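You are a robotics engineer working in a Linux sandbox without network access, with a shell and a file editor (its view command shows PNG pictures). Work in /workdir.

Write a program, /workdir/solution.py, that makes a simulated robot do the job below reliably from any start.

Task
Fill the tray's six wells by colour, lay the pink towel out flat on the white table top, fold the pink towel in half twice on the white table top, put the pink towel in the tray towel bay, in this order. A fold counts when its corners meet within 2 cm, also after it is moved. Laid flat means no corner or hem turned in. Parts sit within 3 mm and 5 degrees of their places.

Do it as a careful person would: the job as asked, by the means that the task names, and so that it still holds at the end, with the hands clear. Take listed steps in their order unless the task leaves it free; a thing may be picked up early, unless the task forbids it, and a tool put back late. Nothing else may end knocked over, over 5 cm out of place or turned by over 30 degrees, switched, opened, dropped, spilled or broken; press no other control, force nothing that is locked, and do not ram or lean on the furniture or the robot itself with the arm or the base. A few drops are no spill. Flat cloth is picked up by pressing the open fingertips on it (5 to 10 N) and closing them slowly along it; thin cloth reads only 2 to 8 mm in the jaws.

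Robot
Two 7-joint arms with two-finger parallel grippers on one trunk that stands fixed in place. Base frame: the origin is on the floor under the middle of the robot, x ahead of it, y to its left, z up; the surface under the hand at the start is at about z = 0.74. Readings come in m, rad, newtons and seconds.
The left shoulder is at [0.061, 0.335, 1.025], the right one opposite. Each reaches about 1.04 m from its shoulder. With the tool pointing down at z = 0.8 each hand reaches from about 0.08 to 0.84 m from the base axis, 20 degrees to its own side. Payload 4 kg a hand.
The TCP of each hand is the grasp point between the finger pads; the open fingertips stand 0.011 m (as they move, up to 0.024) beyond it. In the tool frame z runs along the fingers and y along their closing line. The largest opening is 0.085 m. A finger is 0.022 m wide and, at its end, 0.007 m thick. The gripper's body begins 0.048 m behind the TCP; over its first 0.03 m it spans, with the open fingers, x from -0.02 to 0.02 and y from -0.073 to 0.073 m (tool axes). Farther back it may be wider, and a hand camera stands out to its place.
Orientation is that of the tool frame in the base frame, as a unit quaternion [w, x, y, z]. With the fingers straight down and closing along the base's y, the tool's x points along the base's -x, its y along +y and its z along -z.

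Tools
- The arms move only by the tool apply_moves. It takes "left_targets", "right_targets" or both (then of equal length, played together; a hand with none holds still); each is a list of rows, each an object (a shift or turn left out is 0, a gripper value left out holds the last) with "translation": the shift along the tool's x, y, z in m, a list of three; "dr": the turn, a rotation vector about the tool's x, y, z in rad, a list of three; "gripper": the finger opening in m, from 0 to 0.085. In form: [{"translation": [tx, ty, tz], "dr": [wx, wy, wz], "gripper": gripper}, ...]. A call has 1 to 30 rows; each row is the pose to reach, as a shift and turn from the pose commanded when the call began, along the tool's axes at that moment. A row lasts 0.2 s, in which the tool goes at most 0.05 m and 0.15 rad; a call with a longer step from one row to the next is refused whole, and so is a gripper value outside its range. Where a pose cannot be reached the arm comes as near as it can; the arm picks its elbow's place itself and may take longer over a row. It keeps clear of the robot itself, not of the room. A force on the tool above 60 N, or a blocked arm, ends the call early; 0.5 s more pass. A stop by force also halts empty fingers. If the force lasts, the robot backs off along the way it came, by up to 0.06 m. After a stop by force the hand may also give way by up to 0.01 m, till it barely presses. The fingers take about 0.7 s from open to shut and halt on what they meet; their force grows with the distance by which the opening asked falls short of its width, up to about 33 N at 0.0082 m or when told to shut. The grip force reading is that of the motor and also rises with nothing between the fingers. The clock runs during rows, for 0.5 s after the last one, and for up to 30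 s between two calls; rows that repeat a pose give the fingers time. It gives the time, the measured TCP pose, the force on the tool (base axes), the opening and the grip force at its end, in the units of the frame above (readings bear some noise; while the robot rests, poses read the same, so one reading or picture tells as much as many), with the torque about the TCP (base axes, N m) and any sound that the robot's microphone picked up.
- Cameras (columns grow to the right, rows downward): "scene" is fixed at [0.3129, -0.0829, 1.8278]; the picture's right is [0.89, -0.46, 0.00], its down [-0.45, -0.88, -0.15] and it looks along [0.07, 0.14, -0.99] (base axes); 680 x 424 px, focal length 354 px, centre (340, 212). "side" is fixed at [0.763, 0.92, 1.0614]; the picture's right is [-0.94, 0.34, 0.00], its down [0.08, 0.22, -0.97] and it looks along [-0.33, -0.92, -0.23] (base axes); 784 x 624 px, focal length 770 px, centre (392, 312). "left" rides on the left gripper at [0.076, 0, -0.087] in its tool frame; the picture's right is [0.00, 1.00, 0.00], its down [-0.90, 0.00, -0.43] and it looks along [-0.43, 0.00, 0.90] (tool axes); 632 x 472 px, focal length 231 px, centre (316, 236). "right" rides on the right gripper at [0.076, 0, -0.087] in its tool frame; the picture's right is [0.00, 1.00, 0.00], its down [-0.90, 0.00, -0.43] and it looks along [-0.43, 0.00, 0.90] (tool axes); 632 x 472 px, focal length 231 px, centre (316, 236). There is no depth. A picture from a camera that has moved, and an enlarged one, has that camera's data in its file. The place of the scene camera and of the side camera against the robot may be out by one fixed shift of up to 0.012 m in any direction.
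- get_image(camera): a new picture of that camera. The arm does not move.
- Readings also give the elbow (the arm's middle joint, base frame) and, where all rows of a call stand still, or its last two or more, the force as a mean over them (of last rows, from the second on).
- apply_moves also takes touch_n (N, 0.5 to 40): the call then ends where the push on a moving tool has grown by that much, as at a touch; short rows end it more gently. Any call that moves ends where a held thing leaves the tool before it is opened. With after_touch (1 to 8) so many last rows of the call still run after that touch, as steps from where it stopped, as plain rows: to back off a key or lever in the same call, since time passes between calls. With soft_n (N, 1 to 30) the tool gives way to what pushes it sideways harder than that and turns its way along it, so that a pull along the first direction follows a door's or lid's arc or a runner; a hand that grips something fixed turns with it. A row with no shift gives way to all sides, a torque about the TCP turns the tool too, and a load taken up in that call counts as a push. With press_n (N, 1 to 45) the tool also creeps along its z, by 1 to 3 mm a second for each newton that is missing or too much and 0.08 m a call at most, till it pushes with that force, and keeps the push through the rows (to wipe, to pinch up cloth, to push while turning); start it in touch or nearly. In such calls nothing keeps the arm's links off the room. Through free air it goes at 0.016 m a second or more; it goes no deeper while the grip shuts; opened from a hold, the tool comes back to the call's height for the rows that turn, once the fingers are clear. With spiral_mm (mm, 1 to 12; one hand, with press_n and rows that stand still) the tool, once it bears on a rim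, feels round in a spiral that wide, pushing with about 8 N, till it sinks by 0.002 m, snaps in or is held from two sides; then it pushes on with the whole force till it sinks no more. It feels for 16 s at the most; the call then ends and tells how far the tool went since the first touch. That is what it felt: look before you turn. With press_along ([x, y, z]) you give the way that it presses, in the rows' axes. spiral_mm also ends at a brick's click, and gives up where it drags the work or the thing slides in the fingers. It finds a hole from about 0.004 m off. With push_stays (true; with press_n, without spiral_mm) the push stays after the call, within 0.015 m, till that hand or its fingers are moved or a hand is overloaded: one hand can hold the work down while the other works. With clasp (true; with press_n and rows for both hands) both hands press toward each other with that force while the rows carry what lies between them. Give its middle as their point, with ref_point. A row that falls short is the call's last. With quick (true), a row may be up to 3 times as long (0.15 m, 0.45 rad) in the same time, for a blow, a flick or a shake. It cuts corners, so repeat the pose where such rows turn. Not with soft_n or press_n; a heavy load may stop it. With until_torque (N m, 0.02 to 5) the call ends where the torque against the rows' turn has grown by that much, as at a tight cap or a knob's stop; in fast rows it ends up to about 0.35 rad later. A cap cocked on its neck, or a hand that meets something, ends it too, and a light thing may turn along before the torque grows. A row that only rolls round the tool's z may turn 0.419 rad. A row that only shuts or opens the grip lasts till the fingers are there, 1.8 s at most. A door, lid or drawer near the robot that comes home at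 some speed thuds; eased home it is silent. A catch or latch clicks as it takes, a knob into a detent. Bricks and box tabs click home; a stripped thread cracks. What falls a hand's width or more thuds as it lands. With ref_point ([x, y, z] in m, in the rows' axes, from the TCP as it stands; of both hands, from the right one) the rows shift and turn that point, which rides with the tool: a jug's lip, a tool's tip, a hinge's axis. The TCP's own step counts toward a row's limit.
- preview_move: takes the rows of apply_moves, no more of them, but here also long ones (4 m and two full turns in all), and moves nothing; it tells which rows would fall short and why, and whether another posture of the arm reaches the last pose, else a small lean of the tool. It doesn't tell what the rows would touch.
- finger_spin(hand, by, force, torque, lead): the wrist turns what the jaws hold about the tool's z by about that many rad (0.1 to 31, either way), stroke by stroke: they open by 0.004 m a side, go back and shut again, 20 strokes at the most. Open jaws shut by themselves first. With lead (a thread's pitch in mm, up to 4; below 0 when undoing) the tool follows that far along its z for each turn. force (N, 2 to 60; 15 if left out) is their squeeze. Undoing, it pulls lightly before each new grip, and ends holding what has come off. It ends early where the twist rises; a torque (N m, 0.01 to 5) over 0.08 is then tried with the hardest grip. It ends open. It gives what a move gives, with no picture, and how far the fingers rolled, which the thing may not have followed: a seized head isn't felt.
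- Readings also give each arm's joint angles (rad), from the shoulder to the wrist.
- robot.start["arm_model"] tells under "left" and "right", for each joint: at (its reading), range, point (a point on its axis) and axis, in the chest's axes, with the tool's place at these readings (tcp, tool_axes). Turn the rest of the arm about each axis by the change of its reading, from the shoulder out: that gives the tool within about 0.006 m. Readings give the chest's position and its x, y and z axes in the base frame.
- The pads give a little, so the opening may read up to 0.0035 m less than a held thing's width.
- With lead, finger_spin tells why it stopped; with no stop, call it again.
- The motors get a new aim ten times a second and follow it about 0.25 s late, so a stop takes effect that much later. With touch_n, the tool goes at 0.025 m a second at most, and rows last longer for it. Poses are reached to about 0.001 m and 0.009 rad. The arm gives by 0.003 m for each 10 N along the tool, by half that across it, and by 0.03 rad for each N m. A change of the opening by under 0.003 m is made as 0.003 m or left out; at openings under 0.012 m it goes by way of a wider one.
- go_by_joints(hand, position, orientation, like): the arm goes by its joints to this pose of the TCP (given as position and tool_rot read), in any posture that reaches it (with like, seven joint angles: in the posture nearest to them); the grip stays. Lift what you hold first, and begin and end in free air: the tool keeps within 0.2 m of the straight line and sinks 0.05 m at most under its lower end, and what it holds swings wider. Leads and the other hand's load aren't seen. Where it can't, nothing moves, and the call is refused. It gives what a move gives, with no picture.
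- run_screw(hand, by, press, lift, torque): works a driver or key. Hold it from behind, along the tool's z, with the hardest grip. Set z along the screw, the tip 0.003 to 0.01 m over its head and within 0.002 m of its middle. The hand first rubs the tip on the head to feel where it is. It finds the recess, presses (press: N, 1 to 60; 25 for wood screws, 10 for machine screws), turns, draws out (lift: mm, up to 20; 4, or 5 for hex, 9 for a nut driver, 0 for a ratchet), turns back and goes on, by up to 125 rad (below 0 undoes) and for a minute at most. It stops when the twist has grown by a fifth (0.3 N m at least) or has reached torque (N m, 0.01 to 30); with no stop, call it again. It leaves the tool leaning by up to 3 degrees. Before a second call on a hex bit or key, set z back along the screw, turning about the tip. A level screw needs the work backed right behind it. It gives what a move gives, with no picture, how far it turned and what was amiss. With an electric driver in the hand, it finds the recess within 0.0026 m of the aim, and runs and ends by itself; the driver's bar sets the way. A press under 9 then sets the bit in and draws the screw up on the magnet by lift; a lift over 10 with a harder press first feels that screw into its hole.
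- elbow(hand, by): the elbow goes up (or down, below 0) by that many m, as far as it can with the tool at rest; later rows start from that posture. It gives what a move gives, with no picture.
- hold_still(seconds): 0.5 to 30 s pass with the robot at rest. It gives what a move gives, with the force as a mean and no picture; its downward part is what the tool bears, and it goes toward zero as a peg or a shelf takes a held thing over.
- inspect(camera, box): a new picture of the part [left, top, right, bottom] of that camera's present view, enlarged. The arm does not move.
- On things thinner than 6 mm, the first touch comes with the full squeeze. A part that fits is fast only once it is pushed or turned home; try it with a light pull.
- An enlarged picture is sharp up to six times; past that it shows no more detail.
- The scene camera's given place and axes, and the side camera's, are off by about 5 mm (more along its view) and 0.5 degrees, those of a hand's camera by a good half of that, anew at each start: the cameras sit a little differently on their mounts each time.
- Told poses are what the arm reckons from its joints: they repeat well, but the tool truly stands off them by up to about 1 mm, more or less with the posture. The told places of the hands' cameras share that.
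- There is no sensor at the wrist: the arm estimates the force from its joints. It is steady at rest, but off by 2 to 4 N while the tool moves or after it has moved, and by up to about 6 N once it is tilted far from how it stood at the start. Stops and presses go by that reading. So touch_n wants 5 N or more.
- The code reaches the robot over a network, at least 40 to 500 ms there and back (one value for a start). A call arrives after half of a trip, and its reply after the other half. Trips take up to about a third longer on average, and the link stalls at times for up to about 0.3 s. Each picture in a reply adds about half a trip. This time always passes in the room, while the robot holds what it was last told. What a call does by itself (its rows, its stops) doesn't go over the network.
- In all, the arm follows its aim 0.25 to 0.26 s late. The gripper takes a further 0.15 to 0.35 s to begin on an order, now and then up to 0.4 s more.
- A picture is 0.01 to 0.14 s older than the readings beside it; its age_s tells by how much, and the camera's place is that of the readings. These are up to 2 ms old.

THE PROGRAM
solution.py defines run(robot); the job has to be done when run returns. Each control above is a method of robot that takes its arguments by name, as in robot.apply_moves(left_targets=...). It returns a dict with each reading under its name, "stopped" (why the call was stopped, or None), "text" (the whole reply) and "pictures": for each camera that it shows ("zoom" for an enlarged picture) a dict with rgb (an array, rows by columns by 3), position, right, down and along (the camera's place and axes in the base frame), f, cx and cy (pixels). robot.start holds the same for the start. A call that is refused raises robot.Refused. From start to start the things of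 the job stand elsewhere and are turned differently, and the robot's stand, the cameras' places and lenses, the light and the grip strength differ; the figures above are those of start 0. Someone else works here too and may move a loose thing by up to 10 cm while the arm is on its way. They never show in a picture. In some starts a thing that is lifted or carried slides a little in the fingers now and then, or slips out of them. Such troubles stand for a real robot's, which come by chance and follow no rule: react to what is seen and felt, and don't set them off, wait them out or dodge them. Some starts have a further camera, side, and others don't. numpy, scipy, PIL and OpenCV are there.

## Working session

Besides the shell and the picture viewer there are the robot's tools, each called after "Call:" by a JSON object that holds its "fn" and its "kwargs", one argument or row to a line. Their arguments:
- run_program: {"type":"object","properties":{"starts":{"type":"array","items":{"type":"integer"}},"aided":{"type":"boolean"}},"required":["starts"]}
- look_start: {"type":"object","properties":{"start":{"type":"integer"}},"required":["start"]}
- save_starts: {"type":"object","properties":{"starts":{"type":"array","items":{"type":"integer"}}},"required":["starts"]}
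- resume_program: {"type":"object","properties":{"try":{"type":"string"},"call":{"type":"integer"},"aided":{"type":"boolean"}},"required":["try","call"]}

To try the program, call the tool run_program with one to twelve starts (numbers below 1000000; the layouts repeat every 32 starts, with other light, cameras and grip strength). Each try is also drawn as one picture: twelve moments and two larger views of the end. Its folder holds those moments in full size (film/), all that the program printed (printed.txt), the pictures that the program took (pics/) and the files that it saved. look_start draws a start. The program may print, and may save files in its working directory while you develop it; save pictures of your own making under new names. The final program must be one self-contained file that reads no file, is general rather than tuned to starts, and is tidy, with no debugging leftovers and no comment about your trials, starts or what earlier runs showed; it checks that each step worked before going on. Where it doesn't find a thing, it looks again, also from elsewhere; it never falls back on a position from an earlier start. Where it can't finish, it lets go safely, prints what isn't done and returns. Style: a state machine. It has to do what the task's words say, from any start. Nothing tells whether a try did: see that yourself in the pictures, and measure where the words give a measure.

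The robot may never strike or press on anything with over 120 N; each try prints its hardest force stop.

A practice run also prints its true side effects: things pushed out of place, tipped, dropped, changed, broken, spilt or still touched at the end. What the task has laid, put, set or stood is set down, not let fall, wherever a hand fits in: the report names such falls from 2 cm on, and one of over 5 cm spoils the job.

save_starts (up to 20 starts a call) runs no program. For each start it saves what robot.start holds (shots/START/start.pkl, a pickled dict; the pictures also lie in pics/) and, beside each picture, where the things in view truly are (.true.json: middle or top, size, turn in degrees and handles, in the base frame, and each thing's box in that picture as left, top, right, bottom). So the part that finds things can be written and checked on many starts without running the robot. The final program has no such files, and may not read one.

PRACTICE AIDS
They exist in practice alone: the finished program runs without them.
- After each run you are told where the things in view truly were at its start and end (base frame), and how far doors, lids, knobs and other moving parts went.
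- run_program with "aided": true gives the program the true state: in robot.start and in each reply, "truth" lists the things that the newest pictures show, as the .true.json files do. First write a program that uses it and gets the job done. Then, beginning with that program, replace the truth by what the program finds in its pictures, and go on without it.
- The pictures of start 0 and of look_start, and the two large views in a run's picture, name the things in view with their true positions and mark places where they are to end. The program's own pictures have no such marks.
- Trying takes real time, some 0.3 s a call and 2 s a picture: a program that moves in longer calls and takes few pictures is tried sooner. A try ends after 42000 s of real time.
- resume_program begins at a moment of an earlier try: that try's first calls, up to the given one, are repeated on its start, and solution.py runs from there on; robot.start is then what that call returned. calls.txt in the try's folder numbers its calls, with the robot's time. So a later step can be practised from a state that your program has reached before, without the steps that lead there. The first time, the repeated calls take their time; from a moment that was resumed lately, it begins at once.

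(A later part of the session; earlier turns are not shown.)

```bash
cd /workdir/dev; wc -l src/*; cat src/70_fold*
```

```text
    68 src/00_head.py
   222 src/10_motion.py
   259 src/20_vision.py
   319 src/30_things.py
   126 src/35_astray.py
   410 src/40_wells.py
   187 src/45_rescue.py
   223 src/50_relief.py
   373 src/60_spread.py
   363 src/70_fold.py
   100 src/90_job.py
  2650 total


# ------------------------------------------------------------------ folding and stowing the towel

CREASE_X = 0.45         # where the first fold's crease is set down
# In the second fold the inner layer goes round a smaller bend than the outer one and ends up
# further out. The first fold is laid askew, so that each end of the towel takes half of that.
FAN = 0.017
SKEW = 0.0085
PAIR_LIMIT = 0.0145     # for the two corners of an end, as they will lie after the second fold
CORNER_LIMITS = (0.017, 0.018, 0.019)       # for any two corners of the first packet, the second, and later ones
LAYINGS = 6             # of the upper layer, in one first fold

TOP_INSET, TOP_SIDE_INSET = 0.004, 0.016                            # the pinch on the upper layer
PEEL = ((0.10, 0.115), (0.15, 0.12), (0.18, 0.10))
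LAY = ((0.15, 0.122), (0.11, 0.118), (0.075, 0.098), (0.047, 0.064), (0.031, 0.024))
END_INSET, END_OPENING, END_LANDING = 0.039, 0.046, 0.066           # the pinch on two layers
STACK_GAP, STACK_SIDE_INSET, STACK_OPENING, STACK_LEAN, STACK_FORCE = 0.010, 0.070, 0.072, 0.24, 14.0
END_FORCE = 7.5
STROKE = ((0.13, 0.10), (0.13, 0.034), (0.10, 0.028), (0.053, 0.027), (0.028, 0.030), (0.012, 0.09))
STROKE_LANES = ((0.038, 0.11), (0.13, 0.075, 0.02))
LIFT = ((0.035, 0.05, 0.25), (0.08, 0.11, 0.25), (0.13, 0.19, 0.25))
STOW = ((0.105, 0.19, 0.9), (0.110, 0.135, 0.9), (0.122, 0.108, 0.9), (0.100, 0.078, 0.9), (0.076, 0.052, 0.9),
        (0.060, 0.032, 0.7), (0.050, 0.022, 0.3))
SIDE_INSET, END_DRIFT = 0.050, 0.006
END_APEX = (0.100, 0.098)                                           # along the strip and above the table
ONE_LAYER, TWO_LAYERS, FOUR_LAYERS = 0.0049, 0.0075, 0.0080         # bounds of the jaws' readings


def arc(start, end, apex, shares):
    """Places on half an ellipse from one place up and over to another."""
    shares = np.asarray(shares)[:, None]
    return start + (end - start) * (1 - np.cos(shares * math.pi)) / 2 + UP * apex * np.sin(shares * math.pi)


class Folder:
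    """The states that fold the towel and put it in the bay. The first fold makes a strip that
    runs along to_left and is open towards to_far."""

    def __init__(self, cloth, wells):
        self.cloth, self.arms, self.eyes, self.wells = cloth, cloth.arms, cloth.eyes, wells
        self.table_z = cloth.table_z
        self.to_left = self.to_far = None
        self.under = self.over = None   # the corners of the strip's layers, by side
        self.inset = None               # of the pinch on the upper layer, by side
        self.layings = self.end_pinches = self.packets = 0
        self.strokes = []
        self.stack = None               # the packet's corners: the lower two, the top one, and others that show
        self.stowed = False

    def take_bearings(self, corners):
        self.to_left = unit(corners[1] - corners[0] + corners[2] - corners[3])
        self.to_far = -left_of(self.to_left)

    def set_cameras(self):
        """Both cameras look at a corner of the flat towel from the same place; the right one is set to agree."""
        cloth, seen = self.cloth, {}
        corners = cloth.latest.oblong()[0]
        self.take_bearings(corners)
        ident(corners)
        for other, hand in (HANDS[::-1], HANDS):
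            cloth.fly({other: cloth.aside(other)})
            cloth.fly({hand: self.at_corner("left", corners[1], 0.045, 0.082, hand=hand).but(grip=PINCH_OPENING)})
            seen[hand] = self.corners_near("left", corners[1], 1, hand=hand)
        if all(len(found) == 1 for found in seen.values()) and norm(seen["right"][0] - seen["left"][0]) < 0.01:
            note('right camera', (seen["right"][0] - seen["left"][0]) * 1000)
            self.eyes.mount["right"][:3] -= at_height(seen["right"][0] - seen["left"][0], 0.0) @ self.eyes.whole["right"].told_axes
        cloth.fly({"right": cloth.aside("right")})
        return "first fold"

    def first_fold(self):
        """Both hands lift the towel by its middle line and draw it down onto the table, crease first."""
        cloth, arms, place = self.cloth, self.arms, self.cloth.place
        corners = cloth.latest.oblong()[0]
        spots = {"left": corners[1:3].mean(0) - 0.04 * self.to_left, "right": corners[::3].mean(0) + 0.04 * self.to_left}
        yaws = {h: nearest_turn(closing_yaw(self.to_far), arms.middle_yaw(h, spots[h]), math.pi) for h in HANDS}
        cloth.pinch({h: arms.leant_into_reach(h, tips_at(spots[h], self.table_z + LAYER, yaws[h], opening=PINCH_OPENING))
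                     for h in HANDS})
        half = norm(spots["left"] - spots["right"]) / 2

        def over(back, up, lean=0.5):
            return {h: tips_at((CREASE_X + back, place[1] + side * half), self.table_z + up,
                               yaws[h] - angle_of(self.to_far), lean * FORWARD) for h, side in SIDES.items()}
        lift = [{h: tips_at(spots[h], self.table_z + up, yaws[h]) for h in HANDS} for up in (0.10, 0.18)]
        arms.go(cloth.within_reach(together([*lift, *turning(lift[-1], over(0.17, 0.18), 4)])), rest=4)
        cloth.check_hold(HANDS)
        arms.go(cloth.within_reach(together(
            [over(*at) for at in ((0.16, 0.14), (0.09, 0.10), (0.06, 0.085), (0.02, 0.05), (0.0, 0.028))])), speed=0.12)
        arms.go({h: arms.aim[h].but(grip=0.026, by=UP * 0.004) for h in HANDS})
        arms.go(cloth.within_reach(together([self.withdrawn(HANDS, 0.03), over(-0.03, 0.14, 0.3)])))
        cloth.towel_at = np.array([CREASE_X + 0.07, place[1]])
        return "check first fold"

    def withdrawn(self, hands, distance):
        return {h: self.arms.aim[h].but(by=-distance * self.arms.aim[h].rot[:, 2]) for h in hands}

    def check_first(self):
        """Sees that the towel is a strip."""
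        cloth = self.cloth
        relief = cloth.relief()
        corners, bulge, dent = relief.oblong()
        sides = norm(np.roll(corners, -1, 0) - corners)
        note('strip?', sides * 1000, bulge * 1000, dent * 1000, [relief.share_above(k * LAYER) for k in (1.5, 3, 4, 5)])
        if np.abs(sides - TOWEL_SIDE / np.array([1, 2, 1, 2])).max() > 0.04 or max(bulge, dent) > 0.025:
            raise Setback("the first fold has gone wrong")
        self.take_bearings(corners)
        self.under, self.over = None, {"left": corners[1], "right": corners[0]}
        self.inset = dict.fromkeys(HANDS, TOP_INSET)
        self.layings = self.end_pinches = 0
        return "compare corners"

    def outward(self, end):
        """The ways that the two hems face at the open corner of an end."""
        return np.array([SIDES[end] * self.to_left, self.to_far])

    def at_corner(self, end, corner, inset, up, opening=0.005, hand=None, side_inset=TOP_SIDE_INSET):
        """The pose with the fingertips inside an open corner and the camera outside it."""
        hand, outward = hand or end, self.outward(end)
        yaw = nearest_turn(angle_of(-outward[0]), self.arms.middle_yaw(hand, corner))
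        return self.arms.leant_into_reach(hand, tips_at(
            corner - [side_inset, inset] @ outward, self.table_z + up, yaw, opening=opening))

    def watching(self, end, corner):
        return self.at_corner(end, corner, 0.045, 0.082)

    def corners_near(self, end, guess, layers, reach=0.03, hand=None):
        """The corners that show near a place, that of the uppermost layer first. A lone one must not be tucked in."""
        hand, z = hand or end, self.table_z + layers * LAYER
        view = self.eyes.close_up(self.eyes.look(hand), hand, at_height(guess + np.outer([-reach - 0.02, reach], [1, 1]), z))
        found = layer_corners(view, guess, self.outward(end), z, reach)
        found = [xy for xy in found if layers > 1 or is_square(view, xy, self.outward(end), z)]
        found = hook(end, view, guess, self.outward(end), layers, reach, found)
        return found

    def top_corner(self, end, guess, hand=None):
        """The corner of the strip's upper layer. One that is known to be the lower layer's is the last choice."""
        found = self.corners_near(end, guess, 2, hand=hand)
        if not found:
            raise Setback("a corner of the towel is not where it should be")
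        return min(found, key=lambda xy: self.under is not None and norm(xy - self.under[end]) < 0.004)

    def pair_offsets(self):
        """From the lower layer's corner to the upper one's at each end, as they will lie after the second fold."""
        left, right = (self.outward(h) @ (self.over[h] - self.under[h]) for h in HANDS)
        return left + [FAN, 0.0], right

    def mark_top_hem(self, right, left, layers):
        """Tells the spreader by which hem, from a corner to the left, it can undo the folds."""
        inset = [CORNER_INSET, HEM_INSET]
        self.cloth.top_hem = (Spot(right - inset @ self.outward("right"), -self.to_far, True, layers * LAYER),
                              Spot(left - inset @ self.outward("left"), -self.to_far, layers == 2, layers * LAYER))

    def compare_corners(self):
        self.cloth.fly({h: self.watching(h, self.over[h]).but(grip=PINCH_OPENING) for h in HANDS})
        self.over = {h: self.top_corner(h, self.over[h]) for h in HANDS}
        if self.under:
            note('pairs', np.array(self.pair_offsets()) * 1000)
            if norm(self.pair_offsets()).max() < PAIR_LIMIT and norm(self.over["left"] - self.under["left"]) < CORNER_LIMITS[0]:
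                return "second fold"
        if self.layings >= LAYINGS:
            self.mark_top_hem(self.over["right"], self.over["left"], 2)
            raise Setback("the first fold's corners do not meet")
        return "match corners"

    def match_corners(self):
        """Both hands lift the upper layer's corners, see the lower ones, and lay them on these."""
        cloth, arms = self.cloth, self.arms
        self.layings += 1
        self.under = None
        cloth.nip({h: self.at_corner(h, self.over[h], self.inset[h], 2 * LAYER, PINCH_OPENING) for h in HANDS})
        tell('pinched1')
        amiss = {h: (arms.width(h) < EMPTY_JAWS) - (arms.width(h) > ONE_LAYER) for h in HANDS}
        if any(amiss.values()):
            self.inset = {h: self.inset[h] + 0.004 * amiss[h] for h in HANDS}
            cloth.let_go(HANDS, 0.05)
            return "compare corners"
        low, half_way = ({h: self.at_corner(h, self.over[h], self.inset[h] + 0.005, up) for h in HANDS} for up in (0.018, 0.04))
        arms.go({h: [half_way[h], self.watching(h, self.over[h])] for h in HANDS}, speed=0.15, rest=1)
        cloth.check_hold(HANDS)
        bared = {h: self.corners_near(h, self.over[h] + 0.005 * self.to_far, 1) for h in HANDS}
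        if not all(bared.values()):     # a hand has lifted both layers
            self.inset = {h: self.inset[h] - 0.004 * (not bared[h]) for h in HANDS}
            arms.go(together([half_way, low]), speed=0.1)
            cloth.let_go(HANDS, 0.05)
            return "compare corners"
        under = {h: bared[h][0] for h in HANDS}
        span = norm(self.over["left"] - self.over["right"])
        self.to_left = unit(under["left"] - under["right"])
        self.to_far = -left_of(self.to_left)
        middle = (under["left"] + under["right"]) / 2 - SKEW * self.to_left
        along = unit(TOWEL_SIDE * self.to_left + 2 * SKEW * self.to_far)
        goals = {h: middle + side * span / 2 * along for h, side in SIDES.items()}
        arms.go({h: [self.at_corner(h, goals[h], *at) for at in PEEL] for h in HANDS}, speed=0.15)
        arms.go({h: [self.at_corner(h, goals[h], *at) for at in LAY] for h in HANDS}, speed=0.1)
        cloth.check_hold(HANDS)
        note('laying', goals)
        tell('held1')
        arms.go({h: arms.aim[h].but(grip=0.05) for h in HANDS})
        arms.go(cloth.within_reach(together([self.withdrawn(HANDS, 0.05)])))
        self.under, self.over = under, goals
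        return "compare corners"

    def along_strip(self, xyz, lean=0.0):
        """The pose of the right hand with its fingertips at a place and its jaws closing along the strip."""
        yaw = nearest_turn(closing_yaw(self.to_left), self.arms.middle_yaw("right", self.over["left"]), math.pi)
        return self.arms.leant_into_reach("right", tips_at(xyz, xyz[2], yaw, lean * self.to_left))

    def second_fold(self):
        """The right hand turns the left end over onto the right end."""
        cloth, arms, tips = self.cloth, self.arms, self.along_strip
        left, right = ((self.under[h] + self.over[h]) / 2 for h in HANDS)
        to_left = self.to_left = unit(left - right)
        to_far = self.to_far = -left_of(to_left)
        low = at_height(left - END_INSET * to_left - SIDE_INSET * to_far, self.table_z + 2 * LAYER)
        top = at_height(low[:2] - END_APEX[0] * to_left, self.table_z + END_APEX[1])
        cloth.fly({"left": cloth.aside("left"), "right": tips(top).but(grip=END_OPENING)})
        patch = cloth.cover_round("right", right, PATCH)[0]
        cloth.nip({"right": arms.leant_into_reach("right", tips_at(low, low[2], tips(low).yaw, opening=END_OPENING))},
                  END_OPENING, END_FORCE)
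        tell('pinched2')
        self.end_pinches += 1
        if arms.width("right") < TWO_LAYERS - 0.001 * (self.end_pinches > 1):
            cloth.let_go(["right"], END_OPENING)
            self.under, self.over = None, {h: xy + 0.01 * to_left for h, xy in self.over.items()}
            return "compare corners"
        rise = arc(low, at_height(2 * top - low, low[2]), top[2] - low[2], np.arange(1, 7) / 12)
        arms.go({"right": [tips(xyz) for xyz in rise]}, speed=0.2, rest=1)
        cloth.check_hold(["right"])
        moved = 0.02 * to_left + cloth.displacement("right", patch, right + 0.02 * to_left, 0.03)
        self.stack = np.array([self.under["right"], self.over["right"]]) + moved
        tell('top2')
        end = at_height(right + moved - (SIDE_INSET + END_DRIFT) * to_far + END_LANDING * to_left, self.table_z + 0.035)
        fall = arc(at_height(2 * top - end, end[2]), end, top[2] - end[2], np.arange(7, 13) / 12)
        arms.go({"right": [tips(xyz, 0.96 * min(1.0, k / 5)) for k, xyz in enumerate(fall, 1)]}, speed=0.2)
        cloth.check_hold(["right"])
        tell('held2')
        arms.go({"right": arms.aim["right"].but(by=UP * 0.004, grip=0.030)})
        arms.go({"right": [self.withdrawn(["right"], 0.05)["right"], tips(at_height(end[:2] - 0.05 * to_left, self.table_z + 0.12))]})
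        tell('open2')
        cloth.towel_at = right + moved + 0.075 * (to_left - to_far)
        self.strokes = list(STROKE_LANES)
        self.packets += 1
        return "stroke"

    def stroke(self):
        """The closed fingertips push the end, which the pinch has left turned back, over into its place."""
        self.cloth.fly({"left": self.cloth.aside("left")})
        for lane in self.strokes.pop(0):
            path = [self.along_strip(at_height(self.stack.mean(0) + along * self.to_left - lane * self.to_far, self.table_z + up))
                    for along, up in STROKE]
            self.cloth.fly({"right": path[0].but(grip=0.0)}, height=0.12)
            self.arms.go({"right": path[1:]}, speed=0.09)
            tell('end2')
        return "check second fold"

    @staticmethod
    def is_packet(relief, slack=0.0):
        """Whether the towel is a square of half its side."""
        outline, bulge, dent = relief.oblong()
        sides = norm(np.roll(outline, -1, 0) - outline)
        note('packet?', sides * 1000, bulge * 1000, dent * 1000, np.array([relief.share_above(k * LAYER) for k in (5, 6, 7, 8)]))
        return np.abs(sides - (TOWEL_SIDE / 2 + LAYER)).max() < 0.02 + slack and max(bulge, dent) < 0.018

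    def packet_corners(self, hand, guess, floor=0.0):
        """The corners that show at the packet's open end: the top layer's, and those that stand out under it."""
        other = HANDS[hand == "left"]
        self.cloth.fly({other: self.cloth.aside(other)})
        pose = self.at_corner("right", guess, 0.0, 0.082 + floor, hand=hand, side_inset=0.070)
        self.cloth.fly({hand: pose.but(grip=PINCH_OPENING)})
        return np.array(self.corners_near("right", guess, 3 + floor / LAYER, 0.035, hand))

    def corners_meet(self, slack=0.0):
        gap = norm(self.stack[:, None] - self.stack).max()
        note('packet corners', ((self.stack - self.stack[:2].mean(0)) @ self.outward("right").T * 1000).round().tolist(), 'EST', gap * 1000)
        return hook2(gap) < min(CORNER_LIMITS[:self.packets][-1] + slack, CORNER_LIMITS[-1])

    def check_second(self):
        """Sees that the towel is a square packet and that its four corners meet. The lower two are known
        from before they were covered; the third stands out under the top one, unless that is turned back."""
        relief = self.cloth.relief()
        neat = self.is_packet(relief) and relief.share_above(7 * LAYER) < 0.025
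        seen = self.packet_corners("right", self.stack[:2].mean(0)) if neat else []
        if len(seen) < 2:
            if self.strokes:
                return "stroke"
            raise Setback("the second fold has gone wrong")
        self.stack = np.vstack([self.stack[:2], seen])
        if not self.corners_meet():
            self.mark_top_hem(self.stack[2], self.stack[2] + 0.14 * self.to_left, 4)
            raise Setback("the second fold's corners do not meet")
        return "stow"

    def sight_tray(self):
        self.cloth.fly({"right": self.cloth.aside("right")})
        self.wells.sight_tray()
        return self.wells.tray

    def take_packet(self, hem):
        """The right hand sets one finger on the table before the four hems and the other on the packet,
        and closes. Returns its yaw, or None if it has let go again because the hold is poor."""
        cloth, arms = self.cloth, self.arms
        outline = cloth.latest.outline - hem
        lane = outline[np.abs(outline @ self.to_far) < 0.015]
        outermost = (np.vstack([self.stack - hem, lane]) @ self.to_left).min()
        note('outermost', (lane @ self.to_left).min() * 1000, ((self.stack - hem) @ self.to_left).min() * 1000)
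        middle = hem + (outermost - STACK_GAP + STACK_OPENING / 2) * self.to_left
        yaw = nearest_turn(closing_yaw(self.to_left), arms.middle_yaw("right", (hem + self.wells.tray.top[:2]) / 2), math.pi)
        pose = tips_at(middle, self.table_z + 2 * LAYER, yaw, STACK_LEAN * self.to_left, STACK_OPENING)
        cloth.fly({"left": cloth.aside("left")})
        cloth.nip({"right": arms.leant_into_reach("right", pose)}, STACK_OPENING, STACK_FORCE)
        tell('pinched3')
        if arms.width("right") > FOUR_LAYERS:
            return yaw
        self.release_packet(self.to_left)
        return None

    def release_packet(self, along):
        arms = self.arms
        arms.go({"right": arms.aim["right"].but(by=at_height(-0.010 * along, 0.006), grip=FULL_OPEN)})
        arms.go(self.cloth.within_reach({"right": [self.withdrawn(["right"], 0.04)["right"], arms.aim["right"].but(by=UP * 0.10)]}))

    def stow(self):
        """Lifts the packet by its hems and draws it down into the bay, rolled end first."""
        cloth, arms, tray = self.cloth, self.arms, self.sight_tray()
        hem = self.stack[[0, 1, 2, -1]].mean(0) - STACK_SIDE_INSET * self.to_far
        body = TOWEL_SIDE / 4 * self.to_left + (STACK_SIDE_INSET - TOWEL_SIDE / 4) * self.to_far
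        turn = nearest_turn(angle_of(tray.rot[:2, 1]) - angle_of(self.to_left), 0)
        rot = turn_about(UP * turn)[:2, :2]
        along, end = rot @ self.to_left, tray.place([0.0, BAY_SHIFT])[:2] - rot @ body
        yaw = self.take_packet(hem)
        if yaw is None:
            return "check second fold"
        lift = [tips_at(hem + on * self.to_left, self.table_z + up, yaw, lean * self.to_left) for on, up, lean in LIFT]
        lay = [tips_at(end + on * along, self.table_z + TRAY_FLOOR + up, yaw + turn, lean * along) for on, up, lean in STOW]
        arms.go(cloth.within_reach({"right": lift + [lift[-1].towards(lay[0], k / 4) for k in range(1, 5)]}), speed=0.18, rest=2)
        cloth.check_hold(["right"])
        tell('carried')
        arms.go(cloth.within_reach({"right": lay[1:]}), speed=0.1)
        tell('held3')
        self.release_packet(along)
        tell('stowed')
        self.stack = end + (self.stack - hem) @ rot.T
        self.to_left, self.to_far = along, rot @ self.to_far
        cloth.towel_at = end + rot @ body
        return "check bay"

    def check_bay(self):
        """Sees that the packet lies inside the bay, and that its corners still meet."""
        self.stowed = False
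        tray = self.sight_tray()
        relief = self.cloth.relief()
        note('in bay', (np.abs(tray.local(relief.outline) - [0.0, BAY_SHIFT]).max(0)) * 1000, (tray.local(relief.middle) - [0.0, BAY_SHIFT]) * 1000)
        if not self.is_packet(relief, 0.005) or not tray.in_bay(relief.outline, 0.006).all():
            raise Setback("the towel does not lie neatly in the bay")
        seen = self.packet_corners("left", relief.oblong()[0][0] - 0.005 * (self.to_far - self.to_left), TRAY_FLOOR)
        if len(seen) < 2:
            raise Setback("a corner of the towel is turned back")
        moved = seen[[0, -1]].mean(0) - self.stack[[2, -1]].mean(0)
        self.stack = np.vstack([self.stack[:2] + moved, seen])
        if not self.corners_meet(slack=0.001):
            raise Setback("the towel's corners no longer meet")
        self.stowed = True
        return "check all"
```

```bash
cd /workdir/dev; cat src/90_job*; cat src/00_head*
```

```text
# ------------------------------------------------------------------ the state machine

STEPS = ("filling the wells", "laying the towel flat", "folding the towel", "putting the towel in the bay")
PATIENCE = 10           # setbacks in a row in one state
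TIME_LIMIT = 9000.0


class Job:
    def __init__(self, robot):
        self.arms = Arms(robot)
        self.eyes = Eyes(robot, self.arms)
        self.wells = wells = WellFiller(self.arms, self.eyes)
        self.rescuer = rescuer = Rescuer(wells)
        self.cloth = ClothHands(self.arms, self.eyes)
        self.spreader = spreader = Spreader(self.cloth, wells)
        self.folder = folder = Folder(self.cloth, wells)
        # Each state: the step that it serves, what it does, and the state that follows a setback.
        # What it does returns the next state.
        self.states = {
            "prepare": (0, self.prepare, "prepare"),
            "locate tray": (0, wells.locate_tray, "locate tray"),
            "survey": (0, wells.survey, "survey"),
            "choose": (0, wells.choose, "search"),
            "approach": (0, wells.approach, "search"),
            "grasp": (0, wells.grasp, "set down"),
            "carry": (0, wells.carry, "set down"),
            "insert": (0, wells.insert, "set down"),
            "release": (0, wells.release, "search"),
            "check wells": (0, self.check_wells, "search"),
            "straighten": (0, rescuer.straighten, "search"),
            "search": (0, rescuer.search, "search"),
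            "pick up": (0, rescuer.pick_up, "set down"),
            "set down": (0, rescuer.set_down, "set down"),
            "find room": (1, spreader.find_room, "find room"),
            "look at towel": (1, spreader.look, "look at towel"),
            "spread by one": (1, spreader.by_one, "put down"),
            "spread by two": (1, spreader.by_two, "put down"),
            "take out": (1, spreader.take_out, "put down"),
            "put down": (1, spreader.put_down, "look at towel"),
            "set cameras": (2, folder.set_cameras, "look at towel"),
            "first fold": (2, folder.first_fold, "put down"),
            "check first fold": (2, folder.check_first, "look at towel"),
            "compare corners": (2, folder.compare_corners, "look at towel"),
            "match corners": (2, folder.match_corners, "put down"),
            "second fold": (2, folder.second_fold, "put down"),
            "stroke": (2, folder.stroke, "check second fold"),
            "check second fold": (2, folder.check_second, "look at towel"),
            "stow": (3, folder.stow, "put down"),
            "check bay": (3, folder.check_bay, "find room"),
            "check all": (3, self.check_all, "search"),
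        }

    def prepare(self):
        """Brings both arms into their easy posture, the right one out of the way."""
        for hand in HANDS[::-1]:
            self.arms.unwind(hand)
        return "locate tray"

    def check_wells(self):
        """Goes on with the towel where it was left, once every part sits in its well."""
        self.wells.check()
        return "check bay" if self.folder.stowed else "find room"

    def check_all(self):
        """Sees that the parts are still in their wells."""
        self.cloth.fly({"right": self.cloth.aside("right")})
        self.wells.check()
        return "done"

    def withdraw(self):
        """Sets down whatever is still held, and takes the hands out of the way."""
        for action in (self.rescuer.set_down if self.wells.held else self.spreader.put_down,
                       lambda: self.cloth.fly({"right": self.cloth.aside("right")}),
                       lambda: self.cloth.fly({"left": self.cloth.aside("left")})):
            with contextlib.suppress(Setback):
                action()

    def run(self, state="prepare"):
        setbacks = dict.fromkeys(self.states, 0)
        while state != "done":
            step, action, after_setback = self.states[state]
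            if setbacks[state] >= PATIENCE or self.arms.reading["time"] > TIME_LIMIT:
                print("Not done:", ", ".join(STEPS[step:]))
                break
            note('==', state, self.wells.target)
            try:
                following = action()
                setbacks[state] = 0
            except Setback as setback:
                print(f"{state}: {setback}")
                setbacks[state] += 1
                following = after_setback
            state = following
        self.withdraw()


def run(robot):
    Job(robot).run()
"""Fill the tray's wells by colour, lay the towel flat, fold it twice and put it in the bay.

The job is a state machine (see Job). Every place that a hand goes to is
measured in pictures of the present start; only the shapes and colours of the
things and the robot's own build are known beforehand. Units: m, rad, N, s.
"""
import contextlib
import copy
import functools
import itertools
import math
from dataclasses import dataclass

import cv2
import numpy as np
from scipy.optimize import least_squares
from scipy.spatial.transform import Rotation

HANDS = ("left", "right")
SIDES = {"left": 1, "right": -1}
UP = np.array([0.0, 0.0, 1.0])
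TABLE_Z = 0.74


class Setback(Exception):
    """A step did not work; the state machine decides how to go on."""


def unit(v):
    v = np.asarray(v, float)
    return v / np.maximum(np.linalg.norm(v, axis=-1, keepdims=True), 1e-12)


def norm(v):
    return np.linalg.norm(v, axis=-1)


def at_height(xy, z):
    xy = np.asarray(xy, float)[..., :2]
    return np.concatenate([xy, np.broadcast_to(z, xy.shape[:-1])[..., None]], -1)


def heading(angle):
    return np.stack([np.cos(angle), np.sin(angle)], -1)


def angle_of(v):
    return math.atan2(v[1], v[0])


def left_of(v):
    """The level vector a quarter turn anticlockwise from v."""
    return np.stack([-v[..., 1], v[..., 0]], -1)


def nearest_turn(angle, to, period=2 * math.pi):
    """The angle, changed by whole periods to lie nearest to another."""
    return to + (angle - to + period / 2) % period - period / 2


def turn_about(rotvec):
    return Rotation.from_rotvec(rotvec).as_matrix()


def raising(direction):
    """The least turn that makes a direction point up."""
    return turn_about(unit(np.cross(direction, UP)) * math.acos(np.clip(direction[2], -1, 1)))
```

```bash
cd /workdir/dev; cat src/50_relief.py; cat t28.py; cat off.py
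```

```text
# ------------------------------------------------------------------ seeing the towel

TOWEL_SIDE = 0.31
LAYER = 0.006           # the towel's thickness
CELL = 0.001
LEVELS = np.arange(0.0, 0.052, 0.002)
HEM_INSET = 0.008       # from a hem to the middle of the jaws
CORNER_INSET = 0.014    # from the other hem of a corner to the middle of the fingers


@dataclass(frozen=True)
class Spot:
    """A place to pinch; the jaws close along inward, which points into the cloth."""
    xy: np.ndarray
    inward: np.ndarray
    at_corner: bool = False
    height: float = LAYER


@dataclass(frozen=True)
class Corner:
    """A corner and its two hems; the second is a quarter turn anticlockwise from the first."""
    xy: np.ndarray
    hems: np.ndarray

    def spot(self, hem):
        along, inward = self.hems[hem], self.hems[1 - hem]
        return Spot(self.xy + CORNER_INSET * along + HEM_INSET * inward, inward, True)


def blurred(image, sigma):
    return cv2.GaussianBlur(np.asarray(image, np.float32), (0, 0), sigma)


def weave(view):
    """The fine pattern of the cloth in a view, with shading taken out and edges toned down."""
    cloth = cv2.erode(view.mask("pink"), np.ones((3, 3)))
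    grey = np.log(view.rgb.sum(-1) + 6)
    detail = (grey - blurred(grey * cloth, 2.5) / (blurred(cloth, 2.5) + 1e-6)) * cloth
    usual = np.median(np.abs(detail[cloth > 0])) if cloth.any() else 1.0
    return np.tanh(detail / (3 * usual + 1e-6)).astype(np.float32)


def fit_line(points):
    """A point on the line through the points, its direction from first to last, and their distances from it."""
    middle = points.mean(0)
    direction = np.linalg.svd(points - middle, full_matrices=False)[2][0]
    direction = direction * np.sign(direction @ (points[-1] - points[0]))
    return middle, direction, np.abs((points - middle) @ left_of(direction))


def crossing(a, along_a, b, along_b):
    return a + along_a * ((b - a) @ left_of(along_b)) / (along_a @ left_of(along_b))


class Relief:
    """The towel from above: the table that it covers and the height of its upper face. The
    height is the one at which the weave looks the same in views from different places."""

    def __init__(self, views, low, high, table_z):
        self.low, self.views, self.table_z = np.asarray(low), views, table_z
        places = grid(low, high, CELL)
        covered = (plan_map(views, "pink", places, table_z + LAYER / 2) > 0.8).astype(np.uint8)
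        covered = largest_patch(cv2.morphologyEx(covered, cv2.MORPH_CLOSE, np.ones((3, 3))))
        if covered.sum() * CELL ** 2 < 0.005:
            raise Setback("the towel is not in sight")
        border = max(cv2.findContours(covered.astype(np.uint8), cv2.RETR_EXTERNAL, cv2.CHAIN_APPROX_NONE)[0], key=len)
        self.covered = cv2.drawContours(np.zeros(covered.shape, np.uint8), [border], 0, 1, -1) > 0
        self.middle = places[self.covered].mean(0)
        self.area = self.covered.sum() * CELL ** 2
        self.height = self._heights(places)
        self.outline = self._smoothed(self.low + CELL * border[:, 0, ::-1])
        self.inward = left_of(unit(np.roll(self.outline, -4, 0) - np.roll(self.outline, 4, 0)))
        self.is_hem = np.all([self.is_single(self.outline + d * self.inward) for d in (0.006, 0.012, 0.018)], 0)
        self.corners = self._corners()

    def _heights(self, places):
        weaves = [weave(view) for view in self.views]
        likeness = []
        for level in LEVELS:
            points = at_height(places, self.table_z + level)
            seen = [view.sample(pattern, view.project(points)) for view, pattern in zip(self.views, weaves)]
            power = sum(s * s for s in seen)
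            agreed = (sum(seen) ** 2 - power) / (len(seen) - 1)
            likeness.append(blurred(agreed, 4) / (blurred(power, 4) + 0.03))
        likeness = np.array(likeness)
        best = np.clip(likeness.argmax(0), 1, len(LEVELS) - 2)
        under, top, over = (np.take_along_axis(likeness, best[None] + k, 0)[0] for k in (-1, 0, 1))
        between = np.clip(0.5 * (over - under) / np.maximum(2 * top - over - under, 1e-6), -1, 1)
        height = LEVELS[best] + between * (LEVELS[1] - LEVELS[0])
        return cv2.medianBlur(height.astype(np.float32), 5)

    @staticmethod
    def _smoothed(border):
        """The border anticlockwise, with a point every 2 mm."""
        border = sum(np.roll(border, k, 0) for k in range(-2, 3)) / 5
        if (left_of(border) * np.roll(border, -1, 0)).sum() < 0:
            border = border[::-1]
        following = np.roll(border, -1, 0)
        edge, share = resample(border, round(norm(following - border).sum() / 0.002))
        return border[edge] + share[:, None] * (following - border)[edge]

    def value(self, image, xy):
        cells = np.clip(np.round((np.asarray(xy) - self.low) / CELL).astype(int), 0, np.array(image.shape) - 1)
        return image[cells[..., 0], cells[..., 1]]

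    def is_single(self, xy):
        """Whether one layer lies flat on the table there."""
        return self.value(self.covered, xy) & (self.value(self.height, xy) < 1.7 * LAYER)

    def _corners(self):
        """The right angles of the outline that are one layer thick."""
        outline, corners = self.outline, []
        before, after = unit(outline - np.roll(outline, 10, 0)), unit(np.roll(outline, -10, 0) - outline)
        bend = np.arctan2((left_of(before) * after).sum(1), (before * after).sum(1))
        sharpest = np.all([bend >= np.roll(bend, k) for k in range(-8, 9)], 0)
        for i in np.flatnonzero(sharpest & (bend > 1.0)):
            (a, along_a, off_a), (b, along_b, off_b) = (
                fit_line(outline[(i + way * np.arange(2, 15)) % len(outline)]) for way in (1, -1))
            if abs(along_a @ along_b) < 0.25 and max(off_a.max(), off_b.max()) < 0.002:
                first = unit(along_a - left_of(along_b))
                corner = Corner(crossing(a, along_a, b, along_b), np.array([first, left_of(first)]))
                if self.is_single(corner.xy + grid((0.005, 0.005), (0.026, 0.026), 0.004) @ corner.hems).mean() > 0.75:
                    corners.append(corner)
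        return corners

    def hem_spots(self):
        """Places on hems that lie flat, each with the way along the hem that it can be paired:
        1 anticlockwise, -1 clockwise, 0 either."""
        spots = [(corner.spot(hem), 1 - 2 * hem) for corner in self.corners for hem in (0, 1)]
        flat = np.all([np.roll(self.is_hem, k) for k in range(-6, 7)], 0)
        straight = (np.roll(self.inward, 5, 0) * np.roll(self.inward, -5, 0)).sum(1) > 0.97
        spots += [(Spot(self.outline[i] + HEM_INSET * self.inward[i], self.inward[i]), 0)
                  for i in np.flatnonzero(flat & straight)[::4]]
        return [(spot, way) for spot, way in spots if self.value(self.height, spot.xy + 0.022 * spot.inward) < 2.3 * LAYER]

    def hem_pairs(self):
        """Pairs of places that seem to be on one hem, the most promising first."""
        pairs = []
        for (a, way_a), (b, way_b) in itertools.permutations(self.hem_spots(), 2):
            span = norm(b.xy - a.xy)
            if way_a >= 0 >= way_b and 0.10 < span < 0.33:
                inward = left_of(b.xy - a.xy) / span
                skew = math.acos(np.clip(min(a.inward @ inward, b.inward @ inward), -1, 1))
                if skew < 0.35 + 0.2 * (a.at_corner + b.at_corner):
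                    pairs.append((span + 0.09 * (a.at_corner + b.at_corner) - 0.15 * skew, a, b))
        return [(a, b) for _, a, b in sorted(pairs, key=lambda pair: -pair[0])]

    def whole_hems(self):
        """For a towel that is almost flat: a pair of places on each side of its outline."""
        corners = self.oblong()[0]
        pairs = []
        for a, b in zip(corners, np.roll(corners, -1, 0)):
            along = unit(b - a)
            pairs.append((Corner(a, np.array([along, left_of(along)])).spot(0),
                          Corner(b, np.array([left_of(along), -along])).spot(1)))
        return pairs

    def oblong(self):
        """The outline's four corners, anticlockwise from the far right one, and how far the
        outline bulges out of them and sinks in between them."""
        degrees = cv2.minAreaRect((self.outline * 1000).astype(np.float32))[2]
        turn = nearest_turn(math.radians(degrees), 0.0, math.pi / 2)
        corners = self.outline[(self.outline @ heading(turn + np.radians([-45, 45, 135, 225])).T).argmax(0)]
        inside = ((self.outline[:, None] - corners) * left_of(unit(np.roll(corners, -1, 0) - corners))).sum(-1).min(1)
        return corners, -inside.min(), inside.max()

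    def share_above(self, height):
        inner = cv2.erode(self.covered.astype(np.uint8), np.ones((9, 9))) > 0
        return (self.height[inner] > height).mean()

    def lies_flat(self, slack):
        """Whether the towel is one square layer with no corner or hem turned in."""
        corners, bulge, dent = self.oblong()
        sides = norm(np.roll(corners, -1, 0) - corners)
        at = norm(self.outline - corners[:, None]).argmin(1)
        before, after = (unit(self.outline[(at + k) % len(self.outline)] - corners) for k in (-10, 10))
        note('flat?', sides * 1000, bulge * 1000, dent * 1000, (before * after).sum(1), self.share_above(2 * LAYER), self.is_hem.mean())
        return (np.abs(sides - TOWEL_SIDE).max() < 0.02 + slack and bulge < 0.011 + slack and dent < 0.012 + slack
                and (before * after).sum(1).min() > -0.42 and self.share_above(2 * LAYER) < 0.03)


def is_square(view, corner, outward, z):
    """Whether a view shows cloth inside a corner's two hems, and none outside them."""
    cell = 0.0005
    offsets = grid((-0.036, -0.036), (0.02, 0.02), cell)
    pixels = view.project(at_height(corner + offsets @ outward, z))
    beyond, margin = offsets.max(-1), 0.002 - 0.2 * np.minimum(offsets.min(-1), 0)
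    amiss = np.where(view.sample(view.mask("pink"), pixels) > 0.5, beyond > margin, beyond < -margin)
    return (amiss & view.sees(pixels)).sum() * cell ** 2 < 45e-6


def layer_corners(view, guess, outward, z, reach):
    """The corners of the cloth's layers near a place, that of the uppermost layer first. Their hems
    face the two ways in outward. Seen from above, a hem ends in the shadow that it casts on what
    lies under it, and only the hems of the uppermost layer run on uncovered."""
    cell, length, farther = 0.0004, 32, 36
    offsets = grid((-reach - (length + farther) * cell,) * 2, (reach,) * 2, cell)
    pixels = view.project(at_height(guess + offsets @ outward, z))
    cloth = blurred(view.sample(view.mask("pink"), pixels), 1)
    light = blurred(view.sample(np.log(view.rgb.sum(-1) + 6), pixels), 1) + cloth
    seen = cv2.erode(view.sees(pixels).astype(np.uint8), np.ones((9, 9)))
    hems, run_on = [], []
    for axis in (0, 1):
        drop = np.maximum(-np.gradient(light, axis=axis), 0) * (np.roll(cloth, 2, axis) > 0.5) * seen
        crest = drop >= np.maximum(np.roll(drop, 1, axis), np.roll(drop, -1, axis))
        edge = cv2.dilate((np.clip(drop / 0.014 - 0.6, 0, 1) * crest).astype(np.float32), np.ones((3, 3)))
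        shares = []
        for end in range(-12, 13, 2):
            line = cv2.line(np.zeros((25, length + 1), np.float32), (length - 1, 12), (0, 12 + end), 1.0)
            line, anchor = (line, (length, 12)) if axis == 0 else (line.T, (12, length))
            shares.append(cv2.filter2D(edge, -1, line / line.sum(), anchor=anchor, borderType=cv2.BORDER_CONSTANT))
        hems.append(np.max(shares, 0))
        run_on.append(np.roll(cv2.dilate(hems[-1], np.ones((21, 1) if axis == 0 else (1, 21))), farther, 1 - axis))
    score = np.minimum(*hems) * (offsets > -reach).all(-1)
    ranking, least, corners = blurred(score, 1.2), max(0.85, score.max()) - 0.13, []
    while score.max() > least:
        best = np.unravel_index((ranking * (score > least)).argmax(), score.shape)
        corners.append((np.minimum(*run_on)[best] < 0.65, offsets[best].sum(), best))
        score = np.where(norm(offsets - offsets[best]) < 0.004, 0, score)
    return [guess + offsets[best] @ outward for *_, best in sorted(corners)]
from off import *
# corner close-ups: run:k,k,k
ims=[]
for a in sys.argv[2:]:
    run,ks=a.split(':')
    for k in ks.split(','):
        f=glob.glob('../runs/%s/k%02d_corner.pkl'%(run,int(k)))
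        if not f: continue
        d=load(f[0]); v=d['views'][0]; S=int(sys.argv[1]); z=0.74+d['layers']*LAYER
        off=grid((-0.055,)*2,(0.035,)*2,0.09/S)[:S,:S]
        rgb=v.sample(v.raw.astype(np.float32),v.project(at_height(d['guess']+off@d['outward'],z)))[...,::-1]
        im=np.ascontiguousarray(np.clip(rgb*200/v.white[::-1],0,255).astype(np.uint8))
        def px(xy): q=(d['outward']@(np.asarray(xy)[:2]-d['guess'])+0.055)*S/0.09; return int(q[1]),int(q[0])
        for i,c in enumerate(layer_corners(v,d['guess'],d['outward'],z,d['reach'])): cv2.circle(im,px(c),6,(0,255,255) if i==0 else (255,0,0),1)
        t=d['truth'].get('pink towel')
        if t:
            for n,i in d['ids'].items():
                c=np.array(t['own_corners'][i]); p=px(v.on_level(v.project(c),z)); cv2.circle(im,p,2,(0,160,0),-1); cv2.putText(im,n+'%d'%(c[2]*1000-740),(p[0]+3,p[1]),0,.35,(0,90,0),1)
        cv2.putText(im,'%s/%s %s %d'%(run.split('start')[1],k,d['hand'],d['layers']),(3,12),0,.4,(0,0,0),1); ims.append(im)
n=max(1,1500//int(sys.argv[1])); sheet([ims[i:i+n] for i in range(0,len(ims),n)])
import pickle, glob, sys
import sol
from sol import *
sol.note = lambda *a: None
def view_of(p):
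    v = View(p, p['white']); v.raw = p['rgb']; v.hidden = np.unpackbits(p['hidden'])[:v.height * v.width].reshape(v.height, v.width) * np.uint8(255); return v
def load(f):
    d = pickle.load(open(f, 'rb')); d['views'] = [view_of(p) for p in d['views']]; return d
def draw(d, r=None, size=420, label=''):
    r = r or Relief(d['views'], d['low'], d['high'], 0.74)
    places = grid(r.middle - 0.25, r.middle + 0.25, 0.5 / size)[:size, :size]
    v = d['views'][0]
    rgb = v.sample(v.rgb, v.project(at_height(places, 0.746)))[..., ::-1]
    rgb = np.clip(rgb * 190 / v.white[::-1], 0, 255).astype(np.uint8)
    col = cv2.applyColorMap(np.clip(r.value(r.height, places) / 0.045 * 255, 0, 255).astype(np.uint8), cv2.COLORMAP_TURBO)
    col[~r.value(r.covered, places)] = 255
    rgb, col = (np.ascontiguousarray(x[::-1, ::-1]) for x in (rgb, col))
    def px(xy): q = (r.middle + 0.25 - np.asarray(xy)[:2]) * size / 0.5; return int(q[1]), int(q[0])
    for p in r.outline[r.is_hem]: cv2.circle(rgb, px(p), 1, (255, 0, 0), -1)
    for c in r.corners: cv2.circle(rgb, px(c.xy), 7, (0, 255, 255), 2)
    pairs = r.hem_pairs()
    if pairs: cv2.line(rgb, px(pairs[0][0].xy), px(pairs[0][1].xy), (0, 0, 0), 2)
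    t = d['truth'].get('pink towel')
    if t:
        for k, c in enumerate(t['own_corners']):
            for im in (rgb, col): cv2.circle(im, px(c), 3, (0, 160, 0), -1)
        label += ' %d%%' % (100 * t['lies_open'])
    cv2.putText(rgb, label + (' FLAT' if r.lies_flat(0) else ''), (4, 14), 0, .5, (0, 0, 0), 1)
    return rgb, col
def sheet(rows, out='/workdir/dev/m1.png'):
    w = max(len(r) for r in rows); blank = np.full_like(rows[0][0], 255)
    cv2.imwrite(out, np.vstack([np.hstack(r + [blank] * (w - len(r))) for r in rows]))
if __name__ == '__main__':
    size = int(sys.argv[1]); both = sys.argv[2] == 'b'; rows = []
    for run in sys.argv[3:]:
        ims = [draw(load(f), size=size, label=run.split('start')[-1] + '/' + f.split('/')[-1][1:3]) for f in sorted(glob.glob(run + '/k*_relief.pkl'))[:9]]
        if ims:
            rows.append([i[0] for i in ims])
            if both: rows.append([i[1] for i in ims])
    sheet(rows)
```

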